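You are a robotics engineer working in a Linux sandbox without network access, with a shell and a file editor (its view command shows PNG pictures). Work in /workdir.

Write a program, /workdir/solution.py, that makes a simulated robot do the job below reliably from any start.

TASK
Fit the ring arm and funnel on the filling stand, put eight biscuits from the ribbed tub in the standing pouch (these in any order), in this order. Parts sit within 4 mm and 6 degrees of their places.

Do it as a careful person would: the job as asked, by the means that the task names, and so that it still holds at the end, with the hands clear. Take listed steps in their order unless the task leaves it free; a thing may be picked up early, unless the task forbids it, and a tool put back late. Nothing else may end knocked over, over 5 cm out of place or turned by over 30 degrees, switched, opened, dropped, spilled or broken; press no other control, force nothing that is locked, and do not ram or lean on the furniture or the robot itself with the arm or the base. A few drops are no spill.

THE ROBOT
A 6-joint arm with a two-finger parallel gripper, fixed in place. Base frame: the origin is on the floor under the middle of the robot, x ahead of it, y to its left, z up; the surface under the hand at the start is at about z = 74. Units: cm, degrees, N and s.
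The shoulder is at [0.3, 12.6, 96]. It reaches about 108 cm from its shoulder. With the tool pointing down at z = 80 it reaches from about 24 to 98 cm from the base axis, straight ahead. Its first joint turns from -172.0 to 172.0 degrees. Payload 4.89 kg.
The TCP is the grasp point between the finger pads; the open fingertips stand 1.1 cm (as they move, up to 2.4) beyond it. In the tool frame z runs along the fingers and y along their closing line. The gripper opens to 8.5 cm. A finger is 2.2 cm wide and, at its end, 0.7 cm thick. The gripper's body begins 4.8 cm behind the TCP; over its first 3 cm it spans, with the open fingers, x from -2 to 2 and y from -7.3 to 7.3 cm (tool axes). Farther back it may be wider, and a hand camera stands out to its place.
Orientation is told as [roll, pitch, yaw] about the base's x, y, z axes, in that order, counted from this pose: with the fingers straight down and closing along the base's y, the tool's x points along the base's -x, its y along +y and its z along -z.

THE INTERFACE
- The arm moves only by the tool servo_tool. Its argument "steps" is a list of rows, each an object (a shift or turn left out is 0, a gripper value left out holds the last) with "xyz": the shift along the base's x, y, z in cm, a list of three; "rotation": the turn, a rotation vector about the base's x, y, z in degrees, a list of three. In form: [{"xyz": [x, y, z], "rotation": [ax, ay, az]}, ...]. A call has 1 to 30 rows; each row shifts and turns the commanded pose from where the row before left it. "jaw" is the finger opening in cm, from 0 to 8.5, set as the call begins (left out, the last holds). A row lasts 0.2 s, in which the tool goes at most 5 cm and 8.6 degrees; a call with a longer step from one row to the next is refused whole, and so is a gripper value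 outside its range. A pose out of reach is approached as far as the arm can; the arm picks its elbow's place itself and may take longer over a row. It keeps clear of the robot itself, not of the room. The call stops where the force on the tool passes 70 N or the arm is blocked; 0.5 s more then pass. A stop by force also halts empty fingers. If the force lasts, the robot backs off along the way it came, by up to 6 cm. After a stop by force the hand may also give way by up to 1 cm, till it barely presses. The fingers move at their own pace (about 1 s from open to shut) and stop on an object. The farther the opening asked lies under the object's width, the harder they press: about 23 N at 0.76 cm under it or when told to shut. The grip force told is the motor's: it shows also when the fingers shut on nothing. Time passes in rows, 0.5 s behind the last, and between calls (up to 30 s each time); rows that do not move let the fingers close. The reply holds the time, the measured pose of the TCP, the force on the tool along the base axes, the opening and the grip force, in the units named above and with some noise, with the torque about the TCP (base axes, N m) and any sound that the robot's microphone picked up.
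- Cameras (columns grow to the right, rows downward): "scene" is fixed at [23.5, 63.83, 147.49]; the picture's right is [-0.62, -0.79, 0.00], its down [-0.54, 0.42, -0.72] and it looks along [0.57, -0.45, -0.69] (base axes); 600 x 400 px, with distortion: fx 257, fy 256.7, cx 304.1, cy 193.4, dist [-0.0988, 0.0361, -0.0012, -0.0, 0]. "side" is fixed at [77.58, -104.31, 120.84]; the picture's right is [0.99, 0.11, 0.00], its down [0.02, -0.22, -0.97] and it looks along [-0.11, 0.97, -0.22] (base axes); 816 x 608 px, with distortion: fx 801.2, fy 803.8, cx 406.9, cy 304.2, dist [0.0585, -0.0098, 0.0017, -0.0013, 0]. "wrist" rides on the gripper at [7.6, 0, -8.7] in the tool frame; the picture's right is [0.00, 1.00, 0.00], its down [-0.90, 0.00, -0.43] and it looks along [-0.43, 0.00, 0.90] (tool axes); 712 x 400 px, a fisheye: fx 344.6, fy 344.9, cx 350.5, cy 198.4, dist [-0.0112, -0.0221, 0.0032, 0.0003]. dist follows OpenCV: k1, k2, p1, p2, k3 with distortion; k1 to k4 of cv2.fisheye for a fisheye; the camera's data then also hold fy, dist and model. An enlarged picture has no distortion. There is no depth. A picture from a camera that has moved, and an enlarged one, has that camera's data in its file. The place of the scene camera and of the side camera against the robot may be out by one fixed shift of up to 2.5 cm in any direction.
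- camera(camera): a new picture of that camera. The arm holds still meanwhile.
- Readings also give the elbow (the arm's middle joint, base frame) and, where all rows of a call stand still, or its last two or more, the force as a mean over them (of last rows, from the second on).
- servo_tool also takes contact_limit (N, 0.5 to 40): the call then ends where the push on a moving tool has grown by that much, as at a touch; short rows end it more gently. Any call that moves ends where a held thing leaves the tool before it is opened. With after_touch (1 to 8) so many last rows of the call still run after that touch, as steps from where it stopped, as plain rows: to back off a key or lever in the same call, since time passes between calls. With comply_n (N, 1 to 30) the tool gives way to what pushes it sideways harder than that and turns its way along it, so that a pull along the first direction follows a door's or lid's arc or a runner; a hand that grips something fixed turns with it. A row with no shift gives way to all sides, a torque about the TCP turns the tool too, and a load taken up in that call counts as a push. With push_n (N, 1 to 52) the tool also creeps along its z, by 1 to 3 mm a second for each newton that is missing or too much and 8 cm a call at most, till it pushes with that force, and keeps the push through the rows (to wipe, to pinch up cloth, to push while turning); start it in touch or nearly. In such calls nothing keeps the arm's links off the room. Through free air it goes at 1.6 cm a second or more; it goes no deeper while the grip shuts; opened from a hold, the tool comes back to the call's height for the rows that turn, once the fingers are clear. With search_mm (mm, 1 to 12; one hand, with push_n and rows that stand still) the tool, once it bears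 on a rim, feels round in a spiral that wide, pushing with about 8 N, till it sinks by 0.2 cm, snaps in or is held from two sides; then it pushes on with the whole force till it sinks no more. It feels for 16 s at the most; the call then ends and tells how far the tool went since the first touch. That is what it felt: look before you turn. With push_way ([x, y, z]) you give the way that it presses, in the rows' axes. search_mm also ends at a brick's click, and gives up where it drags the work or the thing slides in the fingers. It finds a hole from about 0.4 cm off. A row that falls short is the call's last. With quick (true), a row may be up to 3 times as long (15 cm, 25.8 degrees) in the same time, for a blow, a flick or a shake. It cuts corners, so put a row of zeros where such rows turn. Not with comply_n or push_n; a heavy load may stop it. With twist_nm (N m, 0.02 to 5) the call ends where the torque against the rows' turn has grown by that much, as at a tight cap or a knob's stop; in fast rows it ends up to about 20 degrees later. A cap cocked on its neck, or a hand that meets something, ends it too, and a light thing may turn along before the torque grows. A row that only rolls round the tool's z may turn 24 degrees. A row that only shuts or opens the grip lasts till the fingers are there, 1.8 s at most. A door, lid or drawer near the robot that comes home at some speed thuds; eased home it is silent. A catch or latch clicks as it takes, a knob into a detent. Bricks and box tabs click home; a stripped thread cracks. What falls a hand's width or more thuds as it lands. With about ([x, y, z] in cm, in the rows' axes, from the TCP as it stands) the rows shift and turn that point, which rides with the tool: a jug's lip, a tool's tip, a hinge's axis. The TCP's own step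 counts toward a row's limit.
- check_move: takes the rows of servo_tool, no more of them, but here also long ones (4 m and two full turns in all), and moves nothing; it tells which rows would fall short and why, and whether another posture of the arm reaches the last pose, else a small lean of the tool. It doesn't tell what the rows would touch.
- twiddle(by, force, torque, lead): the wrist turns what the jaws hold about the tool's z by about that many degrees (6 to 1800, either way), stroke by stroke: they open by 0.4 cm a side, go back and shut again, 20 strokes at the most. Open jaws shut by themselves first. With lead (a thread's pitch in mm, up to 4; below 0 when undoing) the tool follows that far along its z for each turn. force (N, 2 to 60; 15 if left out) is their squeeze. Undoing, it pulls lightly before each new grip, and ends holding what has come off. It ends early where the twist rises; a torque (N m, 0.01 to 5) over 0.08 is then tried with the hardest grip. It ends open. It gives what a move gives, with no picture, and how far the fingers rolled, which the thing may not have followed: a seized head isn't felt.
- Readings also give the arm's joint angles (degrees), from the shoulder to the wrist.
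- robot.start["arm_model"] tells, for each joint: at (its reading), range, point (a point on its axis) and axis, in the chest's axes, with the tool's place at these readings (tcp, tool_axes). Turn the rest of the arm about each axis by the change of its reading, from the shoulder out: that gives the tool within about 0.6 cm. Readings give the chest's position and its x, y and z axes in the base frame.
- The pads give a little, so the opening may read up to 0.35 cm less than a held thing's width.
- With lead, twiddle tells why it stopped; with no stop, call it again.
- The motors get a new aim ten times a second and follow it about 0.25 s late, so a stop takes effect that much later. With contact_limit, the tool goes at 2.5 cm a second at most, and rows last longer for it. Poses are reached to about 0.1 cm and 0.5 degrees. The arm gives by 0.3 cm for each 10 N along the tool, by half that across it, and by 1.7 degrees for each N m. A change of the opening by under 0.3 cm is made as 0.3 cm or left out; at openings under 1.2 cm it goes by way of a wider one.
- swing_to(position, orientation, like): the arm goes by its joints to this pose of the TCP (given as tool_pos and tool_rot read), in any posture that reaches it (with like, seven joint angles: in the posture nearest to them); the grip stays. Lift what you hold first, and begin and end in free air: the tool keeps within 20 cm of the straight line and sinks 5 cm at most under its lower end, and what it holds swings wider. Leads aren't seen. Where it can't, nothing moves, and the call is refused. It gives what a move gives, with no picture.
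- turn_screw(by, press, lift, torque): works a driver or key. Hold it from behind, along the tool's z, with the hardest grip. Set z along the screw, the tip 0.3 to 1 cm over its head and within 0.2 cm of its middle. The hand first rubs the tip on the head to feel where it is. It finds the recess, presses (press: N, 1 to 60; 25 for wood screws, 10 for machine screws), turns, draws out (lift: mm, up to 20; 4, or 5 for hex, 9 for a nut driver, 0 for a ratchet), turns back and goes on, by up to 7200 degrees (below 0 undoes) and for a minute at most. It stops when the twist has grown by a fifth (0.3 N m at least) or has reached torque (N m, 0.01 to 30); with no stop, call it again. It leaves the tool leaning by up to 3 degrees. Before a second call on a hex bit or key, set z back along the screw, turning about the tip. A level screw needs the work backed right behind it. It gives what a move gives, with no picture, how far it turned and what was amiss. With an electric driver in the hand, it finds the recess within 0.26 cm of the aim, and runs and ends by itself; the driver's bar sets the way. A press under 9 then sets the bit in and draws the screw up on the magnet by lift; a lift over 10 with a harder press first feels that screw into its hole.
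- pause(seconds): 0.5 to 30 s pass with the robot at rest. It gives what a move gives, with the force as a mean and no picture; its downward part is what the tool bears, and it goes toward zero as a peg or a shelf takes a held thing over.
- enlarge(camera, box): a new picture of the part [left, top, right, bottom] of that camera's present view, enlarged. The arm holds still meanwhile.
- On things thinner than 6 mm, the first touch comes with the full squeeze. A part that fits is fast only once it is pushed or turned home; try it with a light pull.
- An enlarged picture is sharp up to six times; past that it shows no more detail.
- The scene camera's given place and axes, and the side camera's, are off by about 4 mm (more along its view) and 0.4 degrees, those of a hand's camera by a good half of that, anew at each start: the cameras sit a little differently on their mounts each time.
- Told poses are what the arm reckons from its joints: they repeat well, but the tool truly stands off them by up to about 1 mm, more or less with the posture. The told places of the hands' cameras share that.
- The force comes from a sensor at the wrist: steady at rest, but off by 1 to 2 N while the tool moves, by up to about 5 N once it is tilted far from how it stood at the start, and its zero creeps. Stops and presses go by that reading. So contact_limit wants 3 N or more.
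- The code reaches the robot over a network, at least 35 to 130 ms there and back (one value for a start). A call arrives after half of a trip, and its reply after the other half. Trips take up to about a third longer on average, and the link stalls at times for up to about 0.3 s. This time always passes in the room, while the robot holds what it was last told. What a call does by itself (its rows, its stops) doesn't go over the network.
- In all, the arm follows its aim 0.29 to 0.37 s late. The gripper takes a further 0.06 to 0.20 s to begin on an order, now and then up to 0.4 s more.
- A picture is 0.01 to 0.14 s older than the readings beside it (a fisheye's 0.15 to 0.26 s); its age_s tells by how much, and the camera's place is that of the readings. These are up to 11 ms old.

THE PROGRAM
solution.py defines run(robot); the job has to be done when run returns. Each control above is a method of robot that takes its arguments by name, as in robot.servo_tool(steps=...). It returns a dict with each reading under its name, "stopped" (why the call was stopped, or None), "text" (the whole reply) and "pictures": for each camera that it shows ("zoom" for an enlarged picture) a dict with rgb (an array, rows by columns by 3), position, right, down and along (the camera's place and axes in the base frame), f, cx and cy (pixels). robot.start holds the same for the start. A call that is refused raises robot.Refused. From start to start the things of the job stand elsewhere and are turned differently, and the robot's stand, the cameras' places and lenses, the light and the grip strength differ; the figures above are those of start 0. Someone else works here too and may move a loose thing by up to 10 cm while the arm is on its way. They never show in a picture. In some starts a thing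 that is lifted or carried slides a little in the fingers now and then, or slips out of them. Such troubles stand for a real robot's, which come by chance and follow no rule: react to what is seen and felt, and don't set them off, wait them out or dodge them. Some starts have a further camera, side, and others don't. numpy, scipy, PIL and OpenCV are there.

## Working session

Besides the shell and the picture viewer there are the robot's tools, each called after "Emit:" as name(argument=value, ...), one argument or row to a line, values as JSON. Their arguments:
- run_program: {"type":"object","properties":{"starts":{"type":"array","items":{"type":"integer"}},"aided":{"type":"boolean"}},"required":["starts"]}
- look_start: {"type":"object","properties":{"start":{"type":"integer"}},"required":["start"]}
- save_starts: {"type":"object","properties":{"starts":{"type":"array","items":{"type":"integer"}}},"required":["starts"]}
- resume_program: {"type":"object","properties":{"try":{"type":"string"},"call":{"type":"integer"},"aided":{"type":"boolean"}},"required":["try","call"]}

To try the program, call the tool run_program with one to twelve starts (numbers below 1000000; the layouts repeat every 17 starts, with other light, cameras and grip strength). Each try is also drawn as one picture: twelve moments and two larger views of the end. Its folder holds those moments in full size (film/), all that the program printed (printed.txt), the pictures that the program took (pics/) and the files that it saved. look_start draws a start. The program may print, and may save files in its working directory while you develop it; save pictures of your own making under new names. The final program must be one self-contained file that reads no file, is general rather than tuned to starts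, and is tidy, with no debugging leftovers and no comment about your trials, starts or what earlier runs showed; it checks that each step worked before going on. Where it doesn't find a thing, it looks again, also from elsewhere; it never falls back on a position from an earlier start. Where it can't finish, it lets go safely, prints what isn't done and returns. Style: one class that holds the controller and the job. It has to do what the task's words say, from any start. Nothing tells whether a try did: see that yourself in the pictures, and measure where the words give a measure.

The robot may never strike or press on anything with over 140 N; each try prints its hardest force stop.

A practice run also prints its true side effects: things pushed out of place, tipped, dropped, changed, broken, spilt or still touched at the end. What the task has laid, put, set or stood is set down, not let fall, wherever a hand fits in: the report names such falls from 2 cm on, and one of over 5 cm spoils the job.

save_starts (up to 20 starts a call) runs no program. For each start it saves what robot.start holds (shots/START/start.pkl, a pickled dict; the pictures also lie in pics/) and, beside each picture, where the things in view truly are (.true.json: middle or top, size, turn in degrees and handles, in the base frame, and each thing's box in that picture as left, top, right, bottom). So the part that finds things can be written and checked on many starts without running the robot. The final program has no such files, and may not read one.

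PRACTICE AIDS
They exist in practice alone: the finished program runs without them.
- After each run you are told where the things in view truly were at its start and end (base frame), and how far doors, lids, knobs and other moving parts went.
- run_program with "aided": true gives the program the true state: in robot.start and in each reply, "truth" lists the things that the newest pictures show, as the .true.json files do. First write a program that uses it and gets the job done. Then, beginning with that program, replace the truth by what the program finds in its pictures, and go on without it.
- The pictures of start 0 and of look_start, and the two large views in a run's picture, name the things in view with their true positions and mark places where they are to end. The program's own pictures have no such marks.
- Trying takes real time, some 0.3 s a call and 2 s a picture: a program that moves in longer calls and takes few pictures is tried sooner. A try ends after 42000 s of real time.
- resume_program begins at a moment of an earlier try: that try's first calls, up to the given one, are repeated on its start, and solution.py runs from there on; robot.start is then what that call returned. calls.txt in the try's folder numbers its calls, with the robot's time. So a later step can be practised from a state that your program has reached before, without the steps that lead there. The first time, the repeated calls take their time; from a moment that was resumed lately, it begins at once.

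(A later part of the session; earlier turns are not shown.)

View /workdir/v/a.jpg

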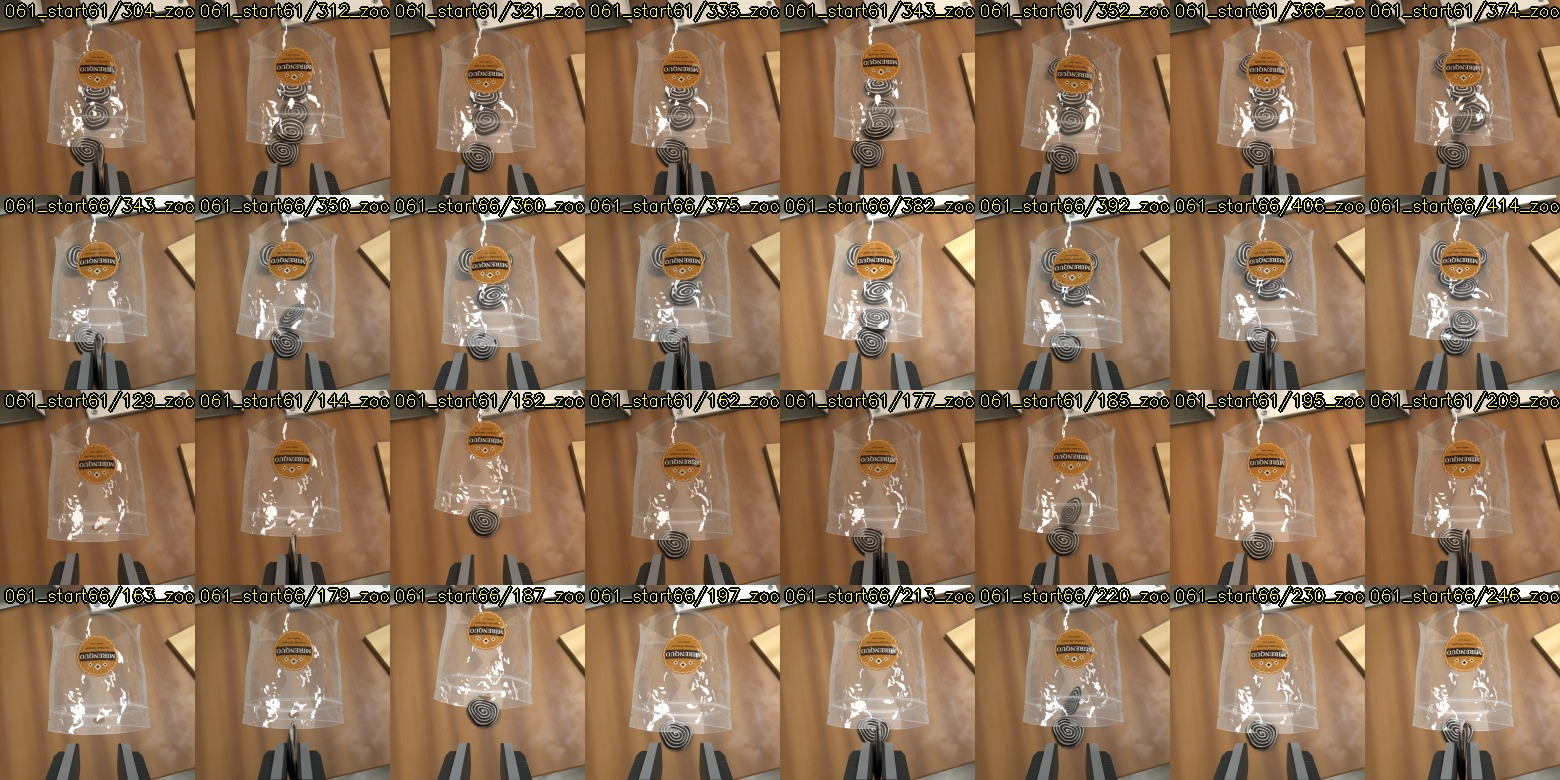

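```bash
cd /workdir; ls; wc -l src/*; cat src/d_job.py
```

```text
cal.pkl
cal3.npy
e1.py
e2.py
e3.py
e4.py
e5.py
e6.py
e7.py
e8.py
ed.py
explib.py
g.sh
ik.py
lib.py
m1.py
m2.py
m3.py
m4.py
mk.sh
mos.py
pics
rect.py
res.py
runs
s.sh
shots
solution.py
src
src_v33
st28.py
st30.py
st32.py
st33.py
st35.py
st42.py
start0
state.py
t1.py
t2.py
t3.py
t4.py
t5.py
t6.py
t7.py
t8.py
v
vt.py
   72 src/a_head.py
   66 src/a_models.py
  132 src/b_motion.py
  127 src/c_vision.py
  614 src/d_job.py
 1011 total

    def snap(self, target=None, radius=None):
        """A picture from the hand's camera, enlarged around the target where that helps."""
        self.reading = self.robot.pause(seconds=0.5)
        if target is not None:
            lens = self.robot.start["pictures"]["wrist"]
            roll, pitch, yaw = self.robot.start["tool_rot"]
            position, rotation = self.tool
            change = rotation * turn(yaw, pitch, roll).inv()
            view = dict(lens, position=position + rotation.apply(CAMERA),
                        **{axis: change.apply(lens[axis]) for axis in ("right", "down", "along")})
            half = lens["f"] * np.arctan(radius / np.linalg.norm(target - view["position"]))
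            size = np.array(np.shape(lens["rgb"])[1::-1])
            if half < size.min() / 2:
                middle = np.clip(self.project(view, target), half, size - half)
                part = [int(value) for value in (*(middle - half), *(middle + half))]
                return self.robot.enlarge(camera="wrist", box=part)["pictures"]["zoom"]
        return self.robot.camera(camera="wrist")["pictures"]["wrist"]

    def look_down(self, target, radius, yaw, sight=14.0, height=CLEAR):
        """A picture of the target, seen at the given angle from the vertical."""
        back = np.tan(np.radians(sight)) * (height + CAMERA[2] - target[2]) + CAMERA[0]
        self.travel(level(target - back * heading(yaw), height), turn(yaw), jaw=8.5)
        return self.snap(target, radius)

    def seek(self, model, height, turns, confirm, **options):
        """Scan the table from one lookout after another till `confirm` accepts a find."""
        for lookout in LOOKOUTS:
            if lookout not in self.surveys:
                self.travel(np.array(lookout, float), turn(0), jaw=8.5)
                self.surveys[lookout] = self.snap()
            middle = np.array([lookout[0] + 15, lookout[1], TABLE + height, 0, 0, 0])
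            find = confirm(*self.scan(self.surveys[lookout], model, middle, 40, turns, **options))
            if find is not None:
                return find
        return None

    def search(self, name, *how, **options):
        find = self.seek(*how, **options)
        self.require(find is not None, f"the {name} is not to be seen")
        return find

    # ------------------------------------------------------------------ the stand

    def at(self, ahead, left, height=0.0):
        """A point told from the pouch's place on the stand: towards the post, to the left, up."""
        return place(self.stand, [ahead - ARM_LENGTH, left, height])

    def facing(self, yaw=0.0):
        return nearest(self.stand[5], 0) + yaw

    def home(self):
        """The pose of the pouch under the funnel."""
        return np.r_[self.at(0, 0, PLATE_TOP), 0, 0, self.facing()]

    def find_stand(self):
        """Locate the stand, and calibrate the hand's camera on it from two opposite sides."""
        def confirm(pose, score):
            if score < 0.6:
                return None
            inset = PLATE[:, :3].mean(axis=0)
            middle = place(pose, inset)
            above = self.look_down(middle, 22, 0, sight=16, height=CLEAR + 12)
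            sides = [np.r_[middle - turn(yaw).apply(inset), 0, 0, yaw]
                     for yaw in pose[5] + np.arange(0, 360, 90)]
            sides = [self.fit([above], PLATE, side, [2, 2, 0, 0, 0, 10], 1.2)[0] for side in sides]
            black = COLLAR[:, :3] - 0.3 * COLLAR[:, 3:6]
            darkness = [np.nan_to_num(self.sample(above, DARK, self.project(
                above, place(side, black)[None])), nan=-9).mean() for side in sides]
            pose = sides[int(np.argmax(darkness))]
            collar = place(pose, COLLAR_TOP * UP)
            pictures = [self.look_down(collar, 11, bearing(collar - self.hub) + yaw, sight=1)
                        for yaw in (90, -90)]
            state, agree = self.fit(pictures, STAND, pose, [2, 2, 0, 0, 0, 10], 0.8, True)
            return state if agree > 0.65 else None

        state = self.search("filling stand", PLATE, 0, range(0, 90, 4), confirm)
        self.stand, self.bias = state[:6], state[6:]
        self.pouch = self.home()

    def close_in(self, model, pose, slack, grip, heights, jaw, pictures=()):
        """Come down on a thing in stages, measuring it anew at each; gives its last pose."""
        pictures = list(pictures)
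        for height in heights:
            position, rotation = grip(pose)
            stage = position + height * rotation.apply(UP), rotation
            if height == heights[0]:
                self.travel(*stage, jaw=jaw)
            else:
                self.move(stage)
            pictures.append(self.snap(place(pose, model[:, :3].mean(axis=0)), 11))
            self.require(self.fit(pictures[-1:], model, pose, slack, 0.5)[1] > 0.4,
                         "the part is no longer where it was seen")
            pose = self.fit(pictures, model, pose, slack, 0.5)[0]
        if self.move(grip(pose), step=1, touch=8):
            self.require(self.tool[0][2] < grip(pose)[0][2] + 0.5, "the fingers met something")
            self.shift(0.25 * UP)
        return pose

    # ------------------------------------------------------------------ the ring arm

    def find_ring_arm(self):
        def confirm(pose, score):
            if score < 0.5:
                return None
            picture = self.look_down(place(pose, RING_ARM_MIDDLE), 15, 0)
            pose = self.scan(picture, RING_ARM, pose, 12, range(0, 360, 4), 0.3)[0]
            leans = [(0, 0), (0.6, -6), (-0.7, 0), (-0.7, 6), (-0.7, 12), (1.2, -12)]
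            pose = max((self.scan(picture, RING_ARM, pose + [0, 0, rise, 0, pitch, 0], 1.5,
                                  range(-8, 9, 2), 0.2) for rise, pitch in leans),
                       key=lambda find: find[1])[0]
            pose, agree = self.fit([picture], RING_ARM, pose, [2, 2, 1, 8, 8, 10], 0.5)
            return (pose, [picture]) if agree > 0.55 else None

        return self.search("ring arm", RING_ARM, 4, range(0, 360, 4), confirm, cell=0.3)

    def socket_grip(self, pose):
        """The hand along the socket, its camera over the ring, as far as the wrist turns."""
        position, rotation = place(pose, 0.7 * UP), attitude(pose)
        twist = nearest(pose[5] - self.untwisted(position, rotation), 0)
        return position, rotation * turn(np.clip(twist, -172, 172) - twist)

    def socket_over_post(self, height):
        """The tool pose that holds the socket's top over the post, as it sits in the hand."""
        position, rotation = self.tool
        guess = np.r_[position - 0.7 * UP, rotation.as_euler("xyz", degrees=True)]
        held, agree = self.fit([self.snap()], RING_ARM, guess, [0.3, 0.3, 0.5, 1, 5, 1], 0.5)
        print("DBG held", held - guess, agree)
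        self.require(agree > 0.3, "the ring arm sits askew in the hand")
        change = turn(self.facing()) * attitude(held).inv()
        return place(self.stand, height * UP) + change.apply(position - held[:3]), change * rotation

    def ring_arm_on_stand(self):
        """The ring arm's pose, if it is on the post, and whether that is its place."""
        seat = np.r_[place(self.stand, (COLLAR_TOP + SOCKET_HEIGHT) * UP), 0, 0, self.facing()]
        middle = place(seat, RING_ARM_MIDDLE)
        pictures = [self.look_down(middle, 9.5, self.facing(yaw), 16) for yaw in (0, -90)]
        pose, agree = self.fit(pictures, RING_ARM, seat, [1, 1, 1, 4, 4, 4], 0.5)
        print("DBG seated", pose - seat, agree)
        if agree < 0.4:
            return None, False
        return pose, (np.linalg.norm(place(pose, RING_ARM_MIDDLE) - middle) < 0.38
                      and np.abs(pose - seat)[3:].max() < 5)

    def fit_ring_arm(self):
        pose, seated = self.ring_arm_on_stand() if "ring arm" in self.fitted else (None, False)
        if seated:
            return
        pose, pictures = self.find_ring_arm() if pose is None else (pose, [])
        self.close_in(RING_ARM, pose, [1, 1, 1, 8, 8, 8], self.socket_grip, (16, 5), 4.5, pictures)
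        self.grasp(2.1, 2.8)
        self.shift(5 * UP, step=1.5)
        hover = POST_TOP + SOCKET_HEIGHT + 1.2
        self.travel(place(self.stand, (hover + 2.5) * UP), turn(self.facing()), step=3.5)
        self.move(self.socket_over_post(hover), step=1)
        seat = self.tool[0][2] - hover + COLLAR_TOP + SOCKET_HEIGHT
        self.shift((seat - 0.6 - self.tool[0][2]) * UP, step=0.4, touch=8)
        print("DBG down", self.tool[0][2] - seat)
        if self.tool[0][2] < seat + 4.5:
            self.shift((seat - 0.9 - self.tool[0][2]) * UP, step=0.3, touch=20)
            print("DBG down", self.tool[0][2] - seat)
        if self.tool[0][2] > seat + 1.2:
            self.reading = self.robot.servo_tool(steps=[{"xyz": [0, 0, 0]}] * 5, push_n=12,
                                                 search_mm=6)
            self.shift((seat - 0.6 - self.tool[0][2]) * UP, step=0.4, touch=15)
            self.require(self.tool[0][2] < seat + 1.2, "the socket does not go on the post")
        self.release(4.5)
        self.fitted.add("ring arm")
        self.require(self.ring_arm_on_stand()[1], "the ring arm is not in its place")

    # ------------------------------------------------------------------ the funnel

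    def rim_grip(self, pose):
        return pose[:3] - 6.3 * heading(self.facing()) + 0.8 * UP, turn(self.facing(-90))

    def find_funnel(self):
        def confirm(pose, score):
            if score < 0.65:
                return None
            picture = self.look_down(pose[:3], 14, self.facing(-90))
            pose = self.scan(picture, FUNNEL, pose, 12, cell=0.3)[0]
            pose, agree = self.fit([picture], FUNNEL, pose, [2, 2, 0, 0, 0, 0])
            return pose if agree > 0.5 else None

        return self.search("funnel", FUNNEL, FUNNEL_HEIGHT, (0,), confirm)

    def funnel_on_stand(self):
        """The funnel's pose, if it is in the ring, and whether that is its place."""
        seat = np.r_[self.at(0, 0, FUNNEL_SEAT), 0, 0, 0]
        pictures = [self.look_down(seat[:3], 9, self.facing(yaw), 20, CLEAR + 3)
                    for yaw in (-90, 0)]
        pose, agree = self.fit(pictures, FUNNEL, seat, [1, 1, 1, 5, 5, 0])
        print("DBG funnel", pose - seat, agree)
        if agree < 0.3:
            return None, False
        return pose, np.linalg.norm((pose - seat)[:3]) < 0.38 and np.hypot(*pose[3:5]) < 5

    def fit_funnel(self):
        pose, seated = self.funnel_on_stand() if "funnel" in self.fitted else (None, False)
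        if seated:
            return
        pose = self.find_funnel() if pose is None else pose
        self.close_in(FUNNEL, pose, [1, 1, 0.3, 0, 0, 0], self.rim_grip, (5,), 3)
        self.grasp(0.12, 0.8)
        self.shift(4 * UP, step=1)
        position, rotation = self.rim_grip(self.at(0, 0, FUNNEL_SEAT))
        over = position[2] + 9.5
        self.move((level(self.tool[0], over), rotation), (level(position, over), rotation),
                  (position + 4 * UP, rotation), step=3)
        self.move((position - 1.5 * UP, rotation), step=0.4, touch=5)
        print("DBG down", self.tool[0] - position)
        self.release(2.5)
        self.fitted.add("funnel")
        self.require(self.funnel_on_stand()[1], "the funnel is not in its place")

    # ------------------------------------------------------------------ the pouch

    def find_standing_pouch(self):
        """Measure the standing pouch from two sides: by its label, or from behind by its film."""
        pictures, pose = [], self.pouch * [1, 1, 1, 0, 0, 1]
        if abs(nearest(pose[5] - self.facing(), 0)) < 45:
            model, enough, pitch, rise, asides = POUCH_FRONT, 0.62, -25, 19, (35, -15, 10, 50, -35)
        else:
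            model, enough, pitch, rise, asides = POUCH_BACK, 0.45, 50, 25, (185, 205, 170, 225)
        for aside in asides:
            target = place(pose, [-3.45, 0, 6.2])
            rotation = turn(pose[5] + nearest(aside, 0, 180), pitch)
            position = target - 23 * heading(pose[5] + aside) + rise * UP - rotation.apply(CAMERA)
            if gap(position, self.home()) < 12.5:
                continue
            self.travel(position, rotation, jaw=8.5)
            picture = self.snap(target, 15)
            found, score = self.scan(picture, model, pose, 14, range(-40, 41, 8), 0.3)
            print("DBG score", score)
            if score < enough:
                continue
            pictures = pictures[-1:] * (gap(found, pose) < 2) + [picture]
            slack = [2, 2, 1, 3, 3, 10] if len(pictures) == 2 else [2, 2, 0, 0, 0, 10]
            pose, agree = self.fit(pictures, model, found, slack, 0.6)
            print("DBG label", pose - self.pouch, score, agree)
            if len(pictures) == 2 and agree > 0.5:
                self.pouch = pose
                return pose
        raise RuntimeError("the standing pouch is not to be seen")

    def lift_pouch(self):
        """Take the empty pouch by the lip of its label wall; only the pads go in."""
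        pose = self.find_standing_pouch()
        lip, rotation = place(pose, [-3.9, 0, POUCH_LENGTH + 0.7]), turn(pose[5] - 90)
        self.travel(lip + 4 * UP, rotation, jaw=3.5)
        self.move((lip, rotation), step=1.5)
        self.grasp(0.07, 0.5)
        self.move((level(lip, TABLE + 20.5), rotation), step=1)

    def set_pouch_aside(self):
        """No hand fits between funnel and pouch, so the pouch is filled beside the stand."""
        self.tub = self.find_tub()
        ring = self.search("ring arm", RING_ARM, 4, range(0, 360, 4),
                           lambda pose, score: pose if score > 0.55 else None, cell=0.3)
        others = [(self.tub, 11), (ring, 9), (place(ring, [-ARM_LENGTH, 0, 0]), 7)]
        spot = max((self.at(-13, left) for left in range(-4, 2)),
                   key=lambda point: min(gap(point, other) - size for other, size in others))
        self.lift_pouch()
        lip, rotation = spot - 3.4 * heading(self.facing()), turn(self.facing(-90))
        self.move((lip + 20 * UP, rotation), step=1.5, swing=5)
        self.move((lip + (POUCH_LENGTH + 0.7) * UP, rotation), step=0.7)
        self.release(3)
        self.pouch = np.r_[spot, 0, 0, self.facing()]
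        self.shift(4 * UP, step=2)

    def bed(self):
        """Where the pouch's bottom edge lies for filling, and the way its mouth points."""
        foot, yaw = self.at(12.7, 15), self.facing(69)
        while (yaw < self.facing(90)
< truncated lines 330-368 >
...YING_AXIS * UP, 0, 0, yaw]
        try:
            self.find_lying_pouch()
        except RuntimeError:
            self.pouch = before
        return self.pouch is not before

    def leave_pouch_lying(self):
        self.release(2.5)
        self.shift(4 * heading(self.bed()[1]), step=2)
        self.require(self.pouch_lies(), "the pouch does not lie on its bed")

    def lay_pouch(self):
        if self.failures and self.pouch_lies():
            return
        foot, yaw = self.bed()
        self.lift_pouch()
        rotation = turn(self.facing(-90))
        arc = [self.lip_grip(foot + 6.2 * max(0, 1 - tilt / 50) * heading(yaw), yaw, tilt)
               for tilt in range(0, 91, 5)]
        self.move((self.at(-15, 17, 21), rotation), (self.at(3, 18, 21), rotation),
                  (arc[0][0] + 3.3 * UP, arc[0][1]), step=2, swing=5)
        self.move(*arc, step=1.5, swing=6)
        self.leave_pouch_lying()

    def raise_mouth(self):
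        """Lift the lying pouch by its upper lip, so that the biscuits slide to its bottom."""
        if self.aloft():
            self.find_lying_pouch()
        foot, yaw = self.foot(), self.pouch[5]
        bed, bed_yaw = self.bed()
        lip, rotation = self.lip_grip(foot, yaw, 90)
        out = heading(yaw)
        self.move((lip + 5 * out + 3 * UP, rotation), (lip + 3 * out, rotation), (lip, rotation),
                  step=2, jaw=3.5)
        self.grasp(0.07, 0.5)
        shares = [(tilt, min(1, (90 - tilt) / 50)) for tilt in range(85, 24, -5)]
        self.move(*[self.lip_grip(foot + share * (bed - foot), yaw + share * (bed_yaw - yaw), tilt)
                    for tilt, share in shares], step=2, swing=6)

    def tip_pouch(self):
        self.raise_mouth()
        foot, yaw = self.bed()
        self.move(*[self.lip_grip(foot, yaw, tilt) for tilt in range(30, 91, 5)], step=2, swing=6)
        self.leave_pouch_lying()

    def stand_pouch_up(self):
        """The full pouch hangs aslant from its lip, and rights itself as it is set down."""
        if not self.failures or self.pouch_lies():
            self.raise_mouth()
            foot, yaw = self.bed()
            out, rotation = heading(yaw), turn(yaw - 90)
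            self.pouch = np.r_[foot + 2.1 * out, 0, 0, yaw]
            way = (2, 19.5), (3, 19.2), (3, 17), (2, 16.4), (-0.6, 16.2)
            self.move(*[(foot + ahead * out + height * UP, rotation) for ahead, height in way],
                      step=0.7, swing=4)
            self.release(3)
            self.shift(4 * UP, step=2)
        self.find_standing_pouch()

    def pouch_at_home(self):
        return (gap(self.pouch, self.home()) < 2.5
                and abs(nearest(self.pouch[5] - self.facing(), 0)) < 22)

    def return_pouch(self):
        """Carry the pouch by a side seam, which leaves its mouth free to pass under the funnel."""
        if self.failures:
            self.stand_pouch_up()
        if self.pouch_at_home():
            return
        height = 10 - 0.7 * (self.failures % 3)
        side, rotation = heading(self.pouch[5] + 90), turn(self.pouch[5] - 90, -40)
        seam = level(place(self.pouch, [0, 6.9, height]), TABLE + height)
        self.travel(seam + 7 * side + 6 * UP, rotation, jaw=8.5)
        self.move((seam, rotation), step=2)
        self.grasp(0.07, 0.6)
        left = np.dot(seam - self.at(0, 0), heading(self.facing(90)))
        way = [(seam + np.interp(left, [16, 20], [0, 2.5]) * UP, rotation)]
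        rotation = turn(self.facing(-83), -44)
        way += [(self.at(*point) + height * UP, rotation)
                for point in ((7, 25, 3), (1, 21.5, 2), (-0.5, 19, 1.4), (-0.5, 17.5, 0.7))
                if point[1] < left + 3]
        way.append((self.at(-0.5, 7.7, height + 0.7 * (left > 16)), rotation))
        self.require(not self.move(*way, step=1, swing=4, touch=10), "the pouch is caught")
        self.release(8.5)
        self.move((self.at(0, 16.5, 14), rotation), step=1.5)
        self.pouch = self.home()
        self.find_standing_pouch()
        self.require(self.pouch_at_home(), "the pouch is not under the funnel")

    # ------------------------------------------------------------------ the biscuits

    def find_tub(self):
        """The tub's pose, taken the way round that keeps the hand's camera off the funnel."""
        pose = self.search("tub", TUB, 0, self.facing(-90) + np.arange(-90, 90, 4),
                           lambda pose, score: pose if score > 0.65 else None)
        room = min(gap(place(pose, [x - 9.5, y, 0]), self.home()) for x, y in SLOTS)
        print("DBG room", room)
        return pose if room > 5.5 else pose + [0, 0, 0, 0, 0, 180]

    def route(self):
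        """Low tool poses round the front of the stand, from the pouch to the tub."""
        return [(self.at(*point), turn(self.facing(yaw))) for point, yaw in
                (((8, 22, 16), 45), ((-10, 13, 13), 0), ((-14.5, 0, 12), 0), ((-12, -13, 12.5), -15))]

    def biscuit_along_slot(self, picture, slot):
        """How far the biscuit stands from its slot's middle; its far end shows against a wall."""
        along, across = np.arange(9, 35) / 10, np.linspace(-0.7, 0.5, 13)
        strip = self.patch(picture, GREY, self.tub, slot[0] + along, slot[1] + across, 2.3)
        grey = np.sort(strip, axis=0)[-3]
        return along[2 + np.nan_to_num(grey[:-4] - grey[4:]).argmax()] - 2.4

    def take_biscuit(self):
        """Pull a biscuit from the next slot of the tub that holds one."""
        route = self.route()
        for _ in SLOTS:
            slot = self.slots[0]
            self.follow(*route, (place(self.tub, [*slot, 12.5]), turn(self.tub[5])))
            route = ()
            self.set_jaw(0)             # a part stroke repeats only after a full one
            self.set_jaw(2.8)
            picture = self.snap()
            pose = self.scan(picture, TUB, self.tub, 2, range(-6, 7, 2), 0.3)[0]
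            pose, agree = self.fit([picture], TUB, pose, [2, 2, 0, 0, 0, 10])
            self.require(agree > 0.4, "the tub is no longer where it was seen")
            self.tub = pose
            along = self.biscuit_along_slot(picture, slot)
            print("DBG tub", self.tub, agree, slot, along)
            grip, rotation = place(pose, [slot[0] + along, slot[1], 5.0]), turn(pose[5])
            self.move((grip + 3 * UP, rotation), step=2.5)
            self.slots.append(self.slots.pop(0))
            if not self.move((grip, rotation), step=1, touch=6):
                self.set_jaw(0 if self.strength < SAFE_SQUEEZE else 0.28)
                print("DBG grasp", self.reading["grip_width"], self.reading["finger_force"])
                if self.holding() and 0.3 < self.reading["grip_width"] < 1.1:
                    self.trail = [self.tool]
                    self.shift(6.8 * UP, step=2)
                    return
                self.set_jaw(2.8)
            self.shift(5 * UP, step=2)
        raise RuntimeError("the tub is empty")

    def in_the_open(self, points, ruled_out):
        """Which points lie near the biscuits' route, but clear of stand, tub and lying pouch."""
        def within(pose, x0, x1, y0, y1):
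            x, y, _ = turn(-pose[5]).apply(points - pose[:3]).T
            return (x0 < x) & (x < x1) & (y0 < y) & (y < y1)

        home = self.home()
        taken = [within(home, -7, 13, -8, 8), within(self.tub, -8.5, 8.5, -10, 10),
                 within(self.pouch, -2, POUCH_LENGTH, -7, 7),
                 *[within(pose, -2.5, 2.5, -2.5, 2.5) for pose in ruled_out]]
        near = within(home, -22, 12, -36, 40) | within(home, 12, 36, 12, 42)
        return near & ~np.any(taken, axis=0)

    def find_stray(self):
        """Where and how to take a biscuit that has got away, if its striped face is seen."""
        ruled_out = []

        def confirm(pose, score):
            print("DBG stray?", pose, score)
            if score < 0.5:
                return None
            ruled_out.append(pose)
            picture = self.look_down(pose[:3], 6, 0, sight=5)
            pose, score = self.scan(picture, BISCUIT, pose, 3,
                                    allowed=lambda points: self.in_the_open(points, []))
            steps = np.linspace(-1.2, 1.2, 25)
            face = self.patch(picture, LIGHT, pose, steps, steps)
            print("DBG stray", pose, score, np.median(np.hypot(*np.gradient(face))))
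            if score > 0.4 and np.median(np.hypot(*np.gradient(face))) > 0.15:
                spot = self.fit([picture], BISCUIT, pose, [1, 1, 0, 0, 0, 0])[0][:3]
                return spot, self.stray_yaw(picture, spot)
            return None

        for _ in range(2):
            stray = self.seek(BISCUIT, 0.6, (0,), confirm,
                              allowed=lambda points: self.in_the_open(points, ruled_out))
            if stray is not None:
                return stray
        return None

    def stray_yaw(self, picture, spot):
        """The way to lean the hand so that it has room and both fingers find level ground."""
        def ground(yaw, near, far):
            return self.patch(picture, LIGHT, np.r_[level(spot, TABLE), 0, 0, yaw],
                              np.linspace(near, far, 8), np.linspace(-1.3, 1.3, 8))

        def fault(yaw):
            body = spot + 11 * heading(yaw)
            room = min(self.spare_reach(spot + 7 * UP, turn(yaw, 40)) - 2,
                       gap(body, self.home()) - 14, gap(body, self.at(24, -4)) - 22,
                       gap(spot + 4 * heading(yaw), place(self.pouch, [8, 0, 0])) - 11)
            uneven = np.nanmean([np.abs(ground(yaw + side, 2.6, 4.8) - around) > 0.25
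                                 for side in (90, -90)])
            return max(0, -room) + 4 * uneven + abs(yaw - straight) / 900

        around = np.nanmedian([ground(yaw, 2.6, 3) for yaw in range(0, 360, 45)])
        straight = self.untwisted(spot, turn(0))
        return min(straight + np.arange(-150, 151, 10), key=fault)

    def take_stray(self, spot, yaw):
        """Take a flat biscuit edge to edge, closing by steps till it is held."""
        print("DBG take", spot, yaw)
        self.travel(spot + 0.5 * heading(yaw) + 5.4 * UP, turn(yaw, 40), jaw=6.6)
        self.require(self.shift(-5.5 * UP, step=0.4, touch=5), "the table is not to be felt")
        print("DBG table", self.tool[0][2] - TABLE)
        self.shift(0.25 * UP)
        for opening in np.arange(4.7, 3.2, -0.35):
            self.set_jaw(float(opening))
            print("DBG edge", opening, self.reading["grip_width"], self.reading["finger_force"])
            if self.reading["finger_force"] > 9:
                break
        self.require(self.holding(), "the fingers missed the biscuit")
        self.trail = [self.tool]
        self.travel(level(self.tool[0], CLEAR), self.tool[1])

    def at_mouth(self, out, height, pitch, roll):
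        yaw = self.pouch[5]
        position = self.foot() + (POUCH_LENGTH + out) * heading(yaw) + height * UP
        return position, turn(yaw, pitch) * turn(-roll)

    def load_in_mouth(self, picture):
        """The area that biscuits darken just inside the lying pouch's mouth."""
        grid = np.arange(9.5, 15.5, 0.1), np.arange(-5, 5, 0.1), -1.2
        shade = sum(self.patch(picture, channel, self.pouch, *grid) for channel in (GREY, DARK))
        return 0.01 * np.sum(shade > np.nanmedian(shade) + 0.25)

    def add_biscuit(self):
        """The biscuit goes in flat, clear of both lips, and is let go on the lower wall."""
        stray = None
        if self.failures:
            self.tub = self.find_tub()
            stray = self.find_stray()
        if stray is None:
            self.take_biscuit()
            way = (7.5, 6.6, 63, 90), (0.6, 3.4, 63, 90), (-1, 3.2, 72, 30), (6, 3.4, 72, 30)
        else:
            self.take_stray(*stray)
            way = (7, 6, 66, 0), (1.5, 3.7, 66, 0), (-1.5, 3.2, 70, 0), (6, 3.8, 70, 0)
        load = self.load_in_mouth(self.find_lying_pouch(*self.route()[::-1]))
        near, through, inside, out = (self.at_mouth(*pose) for pose in way)
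        self.move(near, step=3)
        self.move(through, inside, step=1.2)
        self.release(self.reading["grip_width"] + 1.2)
        self.move(out, step=1.2)
        gain = self.load_in_mouth(self.find_lying_pouch()) - load
        print("DBG gain", load, gain)
        self.require(gain > 0.8, "the biscuit does not show in the pouch")

    # ------------------------------------------------------------------ the job

    def works(self, name, action):
        try:
            action()
        except (RuntimeError, ValueError, self.robot.Refused) as trouble:
            print(f"Trouble ({name}): {trouble}")
            print("DBG trouble", trouble, self.reading["clock"], self.tool[0], self.reading["grip_width"], self.reading["finger_force"], self.reading.get("heard"))
            return False
        return True

    def attempt(self, name, step):
        """Try a step till it works, letting go after each failure; tells whether it did."""
        for self.failures in range(TRIES):
            print("DBG step", name, self.reading["clock"])
            print("DBG state", {k: np.round(getattr(self, k), 3).tolist() for k in ("stand", "bias", "tub", "pouch", "slots", "opening", "strength") if getattr(self, k) is not None})
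            if self.works(name, step):
                return True
            if not any(self.works("let go", self.withdraw) for _ in range(3)):
                break
        return False

    def work_through(self, steps):
        """Take the steps in their order; gives those that are left undone."""
        while steps and self.attempt(*steps[0]):
            steps = steps[1:]
        return steps

    def run(self):
        np.set_printoptions(precision=2, suppress=True, linewidth=170)
        opening = [("find the stand", self.find_stand),
                   ("set the pouch aside", self.set_pouch_aside),
                   ("fit the ring arm", self.fit_ring_arm),
                   ("fit the funnel", self.fit_funnel),
                   ("lay the pouch down", self.lay_pouch)]
        filling = [("put biscuit 1 in", self.add_biscuit)]
        for number in range(2, BISCUITS + 1):
            filling += [(f"make room for biscuit {number}", self.tip_pouch),
                        (f"put biscuit {number} in", self.add_biscuit)]
        closing = [("stand the pouch up", self.stand_pouch_up),
                   ("put the pouch back", self.return_pouch),
                   ("see that the funnel still sits", self.fit_funnel)]
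        undone = self.work_through(opening + filling + closing)
        if undone and undone[0] in filling and self.aloft():
            undone = undone[:-len(closing)] + self.work_through(closing)
        if self.aloft():
            self.works("leave", lambda: self.travel(np.array(LOOKOUTS[0], float), turn(0)))
        print("Not done: " + "; ".join(name for name, _ in undone) if undone else "Done.")


def run(robot):
    PouchFiller(robot).run()
```

```bash
cd /workdir; cat src/a_head.py src/a_models.py src/b_motion.py
```

```text
"""Assemble the filling stand and put eight biscuits into its pouch.

Lengths are in cm and angles in degrees, in the robot's base frame.  A pose of a thing is
[x, y, z, roll, pitch, yaw]; a pose of the tool is a pair (position, rotation).
"""
import cv2
import numpy as np
from scipy.optimize import least_squares
from scipy.spatial.transform import Rotation

UP = np.array([0.0, 0.0, 1.0])
TABLE = 74.0
CAMERA = np.array([-7.6, 0.0, 8.7])         # from the TCP, with the tool down at yaw 0
LIGHT, DARK, GREY, TINT, RED = range(5)     # channels of a prepared picture


def heading(yaw):
    return np.array([np.cos(np.radians(yaw)), np.sin(np.radians(yaw)), 0.0])


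def bearing(vector):
    return np.degrees(np.arctan2(vector[1], vector[0]))


def turn(yaw, pitch=0.0, roll=0.0):
    return Rotation.from_euler("xyz", [roll, pitch, yaw], degrees=True)


def nearest(angle, target, period=360.0):
    """The angle equal to the given one, modulo the period, that lies nearest to the target."""
    return target + (angle - target + period / 2) % period - period / 2


def level(point, z):
    return np.array([point[0], point[1], z], float)


def gap(p, q):
    return float(np.hypot(p[0] - q[0], p[1] - q[1]))


def attitude(pose):
    return turn(pose[5], pose[4], pose[3])


def place(pose, points):
    return attitude(pose).apply(points) + pose[:3]


def edge(points, channel, facing=UP, depth=0.0):
    """Model edge through the points.  Seen against `facing`, the channel is higher on its left.

    Each row holds a point, the direction to its right, the direction along the edge, the
    channel, and the depth of the wall under the edge, whose foot is the outline when it shows.
    """
    points = np.asarray(points, float)
    along = np.gradient(points, axis=0)
    along /= np.linalg.norm(along, axis=1, keepdims=True)
    across = np.cross(along, facing)
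    across /= np.linalg.norm(across, axis=1, keepdims=True)
    return np.c_[points, across, along, np.tile([channel, depth], (len(points), 1))]


def box(x0, x1, half, z, channel, depth=0.0, count=10, margin=0.12):
    corners = np.array([[x0, -half, z], [x1, -half, z], [x1, half, z], [x0, half, z]], float)
    share = np.linspace(margin, 1 - margin, count)[:, None]
    return np.vstack([edge(a + (b - a) * share, channel, depth=depth)
                      for a, b in zip(corners, np.roll(corners, -1, axis=0))])


def circle(x, radius, z, channel, count=40):
    return edge([[x, 0, z] + radius * heading(a) for a in np.linspace(-172, 172, count)], channel)


def label():
    """The pouch's round label and the band across it; x runs to the mouth, z out of the label."""
    def on_wall(x, arc):
        return np.c_[6.2 + x + 0 * arc, 6.1 * np.sin(arc / 6.1), 6.1 * np.cos(arc / 6.1) - 2.65]

    around, band = np.radians(np.linspace(-170, 170, 30)), np.linspace(-2.2, 2.2, 10)
    return np.vstack([edge(on_wall(2.75 * np.cos(around), 2.75 * np.sin(around)), TINT),
                      edge(on_wall(-0.5, -band), GREY), edge(on_wall(0.6, band), GREY)])


def film():
    """The seams and the lower lip of the lying pouch."""
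    x, y = np.linspace(1, 15, 14), np.linspace(-5.8, 5.8, 14)
    seam = np.c_[x, -np.interp(x, [1, 8], [6.4, 6.6]), np.interp(x, [1, 15], [0.7, 0.05])]
    return np.vstack([edge(seam, GREY), edge(seam[::-1] * [1, -1, 1], GREY),
                      edge(np.c_[15.7 + 0 * y, y, 2.4 * ((y / 6.5) ** 2 - 1)], GREY)])


def outline():
    """The seams and the bottom edge of the standing pouch, from the side that has no label."""
    z, y = np.linspace(2, 11, 12), np.linspace(-5.8, 5.8, 20)
    seam = np.c_[0 * z, 6.1 + 0 * z, z]
    return np.vstack([edge(seam, GREY, heading(0)), edge(seam[::-1] * [1, -1, 1], GREY, heading(0)),
                      edge(np.c_[3.35 * np.cos(y / 4.1), y, 0 * y], GREY)])


def stood_up(model):
    return np.c_[turn(0, -90).apply(model[:, :9].reshape(-1, 3)).reshape(-1, 9), model[:, 9:]]


# The stand's origin is under its post; x runs from the pouch's place to the post.
PLATE_TOP, COLLAR_TOP, POST_TOP, ARM_LENGTH = 0.8, 19.6, 24.9, 9.18
PLATE = box(-15.1, 3.3, 9.46, PLATE_TOP, GREY, depth=0.4, count=14, margin=0.08)
COLLAR = box(-1.38, 1.38, 1.38, COLLAR_TOP, DARK, count=8)
STAND = np.vstack([PLATE, COLLAR])

# The ring arm's origin is the top of its red socket; x runs from the ring to the socket.
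SOCKET_HEIGHT, RING_ARM_MIDDLE = 3.2, [-6.6, 0, -1.6]
RING_ARM = np.vstack([box(-1.23, 1.23, 1.23, 0, RED, depth=SOCKET_HEIGHT, count=6),
                      box(-0.83, 0.83, 0.83, 0, DARK, count=6),
                      circle(-ARM_LENGTH, 5.22, -1.57, GREY, 30),
                      circle(-ARM_LENGTH, 4.73, -1.57, TINT, 30)])

FUNNEL_HEIGHT, FUNNEL_SEAT = 8.6, 25.5      # of its rim: on the table, and in the ring
FUNNEL = circle(0, 6.62, 0, GREY, 60)

TUB = np.vstack([box(-7.6, 7.6, 9.3, 1.9, GREY, count=12, margin=0.2),
                 box(-6.0, 6.0, 7.45, 1.2, DARK, count=6)])
SLOTS = [(x, y) for x in (-3.2, 3.2) for y in (6.1, 2.03, -2.03, -6.1)]

BISCUIT = np.vstack([circle(0, 2.2, 0, GREY, 24), circle(0, 2.2, 0, DARK, 12)])

POUCH_LENGTH, LYING_AXIS = 15.5, 2.4
POUCH_FRONT = stood_up(label())
POUCH_BACK = np.vstack([outline(), POUCH_FRONT[POUCH_FRONT[:, 9] == TINT]])
LYING_POUCH = np.vstack([label(), film()])

CLEAR = TABLE + 30                          # the hand passes over everything at this height
LOOKOUTS = [(53, 10, 119), (42, 28, 119), (55, -12, 119), (58, 36, 119), (38, 4, 119)]
BISCUITS = 8
SAFE_SQUEEZE = 26                           # N; stronger jaws are not told to shut on a biscuit
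TRIES = 5


class PouchFiller:
    """Controller and job.  A step that goes wrong raises RuntimeError and is tried again."""

    def __init__(self, robot):
        self.robot = robot
        self.reading = robot.start
        self.opening = 8.5
        self.strength = 0.0             # the hardest squeeze that the jaws have shown
        self.bias = np.zeros(6)         # error of the hand camera's mount: shift and turn
        self.trail = []                 # tool poses since the thing in the hand was taken
        self.surveys = {}               # pictures from the lookouts
        self.stand = self.tub = self.pouch = None
        self.slots = list(SLOTS)        # of the tub, in the order in which they are tried
        self.fitted = set()             # parts that have been let go on the stand
        self.failures = 0               # of the step in hand
        arm = robot.start["arm_model"]
        self.hub = np.add(arm["point"][0], robot.start["chest position"])
        self.offset = np.dot(np.subtract(arm["tcp"], arm["point"][0]), arm["axis"][1])

    # ------------------------------------------------------------------ motion

    @property
    def tool(self):
        roll, pitch, yaw = self.reading["tool_rot"]
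        return np.array(self.reading["tool_pos"], float), turn(yaw, pitch, roll)

    def move(self, *poses, step=4.5, swing=8.0, jaw=None, touch=None):
        """Go through tool poses.  With touch (N), stop at a contact and tell if there was one."""
        rows = []
        position, rotation = self.tool
        for target, aim in poses:
            shift, twist = target - position, (aim * rotation.inv()).as_rotvec(degrees=True)
            count = int(max(np.linalg.norm(shift) / step, np.linalg.norm(twist) / swing)) + 1
            row = {"xyz": (shift / count).tolist(), "rotation": (twist / count).tolist()}
            rows += [row] * count
            position, rotation = target, aim
        options = {"contact_limit": touch} if touch else {}
        if jaw is not None and jaw != self.opening:
            options["jaw"] = self.opening = jaw
        stopped = None
        while rows and not stopped:
            self.reading = self.robot.servo_tool(steps=rows[:30], **options)
            self.require("out of reach" not in self.reading["text"], "a pose is out of reach")
            rows, stopped = rows[30:], self.reading["stopped"]
            options.pop("jaw", None)
        if self.trail:
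            passed = np.argmin([np.linalg.norm(target - self.tool[0]) for target, _ in poses])
            self.trail += [*poses[:passed], self.tool]
        if stopped and touch and "left the tool" not in stopped:
            return True
        self.require(not stopped, stopped)
        self.require(np.linalg.norm(self.tool[0] - position) < 1.2, "the arm fell short")
        return False

    def shift(self, by, **options):
        position, rotation = self.tool
        return self.move((position + by, rotation), **options)

    def untwisted(self, position, rotation):
        """The yaw at which the wrist is in the middle of its range at this tool pose."""
        out = position + rotation.apply(24.2 * UP) - self.hub
        return bearing(out) - np.degrees(np.arcsin(min(1, self.offset / np.hypot(*out[:2]))))

    def spare_reach(self, position, rotation):
        """How far the arm is from its full stretch at this tool pose."""
        up, side = rotation.apply(UP), heading(self.untwisted(position, rotation) + 90)
        link = np.cross(side, up)
        wrist = position + 24.2 * up - self.offset * side - 10 * link / np.linalg.norm(link)
        return 81.7 - np.linalg.norm(wrist - self.hub)

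    def travel(self, position, rotation, **options):
        """Go to a tool pose over the top of everything, turning the way the wrist allows."""
        tops, yaws = [], []
        for point, aim in (self.tool, (position, rotation)):
            top = level(point, max(point[2], CLEAR))
            excess = max(0, 2 - self.spare_reach(top, aim))
            tops.append(top - 1.2 * excess * heading(bearing(top - self.hub)))
            yaws.append(nearest(bearing(aim.apply([0, 1, 0])) - 90, self.untwisted(point, aim)))
        halfway = [(np.mean(tops, axis=0), turn(np.mean(yaws)))] * bool(np.ptp(yaws) > 120)
        self.move((tops[0], self.tool[1]), *halfway, (tops[1], rotation),
                  *[(position, rotation)] * bool(position[2] < CLEAR), **options)

    def aloft(self):
        return self.tool[0][2] > CLEAR - 1

    def follow(self, *poses, **options):
        """Follow a low route; from up high, come down on its end instead."""
        if self.aloft():
            self.travel(*poses[-1], **options)
        else:
            self.move(*poses, **options)

    def set_jaw(self, opening):
        self.opening = opening
        self.reading = self.robot.servo_tool(steps=[{"xyz": [0, 0, 0]}], jaw=opening)
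        self.strength = max(self.strength, self.reading["finger_force"])

    def holding(self):
        return self.reading["finger_force"] > 2 and self.reading["grip_width"] > 0.07

    def grasp(self, least, most):
        self.set_jaw(0)
        width = self.reading["grip_width"]
        print("DBG grasp", width, self.reading["finger_force"])
        self.require(least < width < most, f"the fingers closed to {width:.2f} cm")
        self.trail = [self.tool]

    def release(self, opening):
        self.require(self.holding(), "the hand is empty")
        self.trail = []
        self.set_jaw(opening)

    def withdraw(self):
        """Put a held thing back the way it came, open the hand and take it clear."""
        trail, self.trail, self.surveys = self.trail, [], {}
        if trail and self.holding():
            self.move(*trail[::-1], step=2, touch=10)
        if self.reading["finger_force"] > 2:
            self.opening = min(8.5, self.reading["grip_width"] + 2.3)
        self.set_jaw(self.opening)
        position, rotation = self.tool
        back = rotation.apply(UP)
        if back[2] < 0.85 and position[2] < TABLE + 14:
            room = np.clip(self.spare_reach(position, rotation) - 2, 0, 9)
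            self.shift(room * heading(bearing(back)) + UP, step=2, touch=10)
        self.travel(level(self.tool[0], CLEAR), rotation)

    @staticmethod
    def require(condition, trouble):
        if not condition:
            raise RuntimeError(trouble)
```

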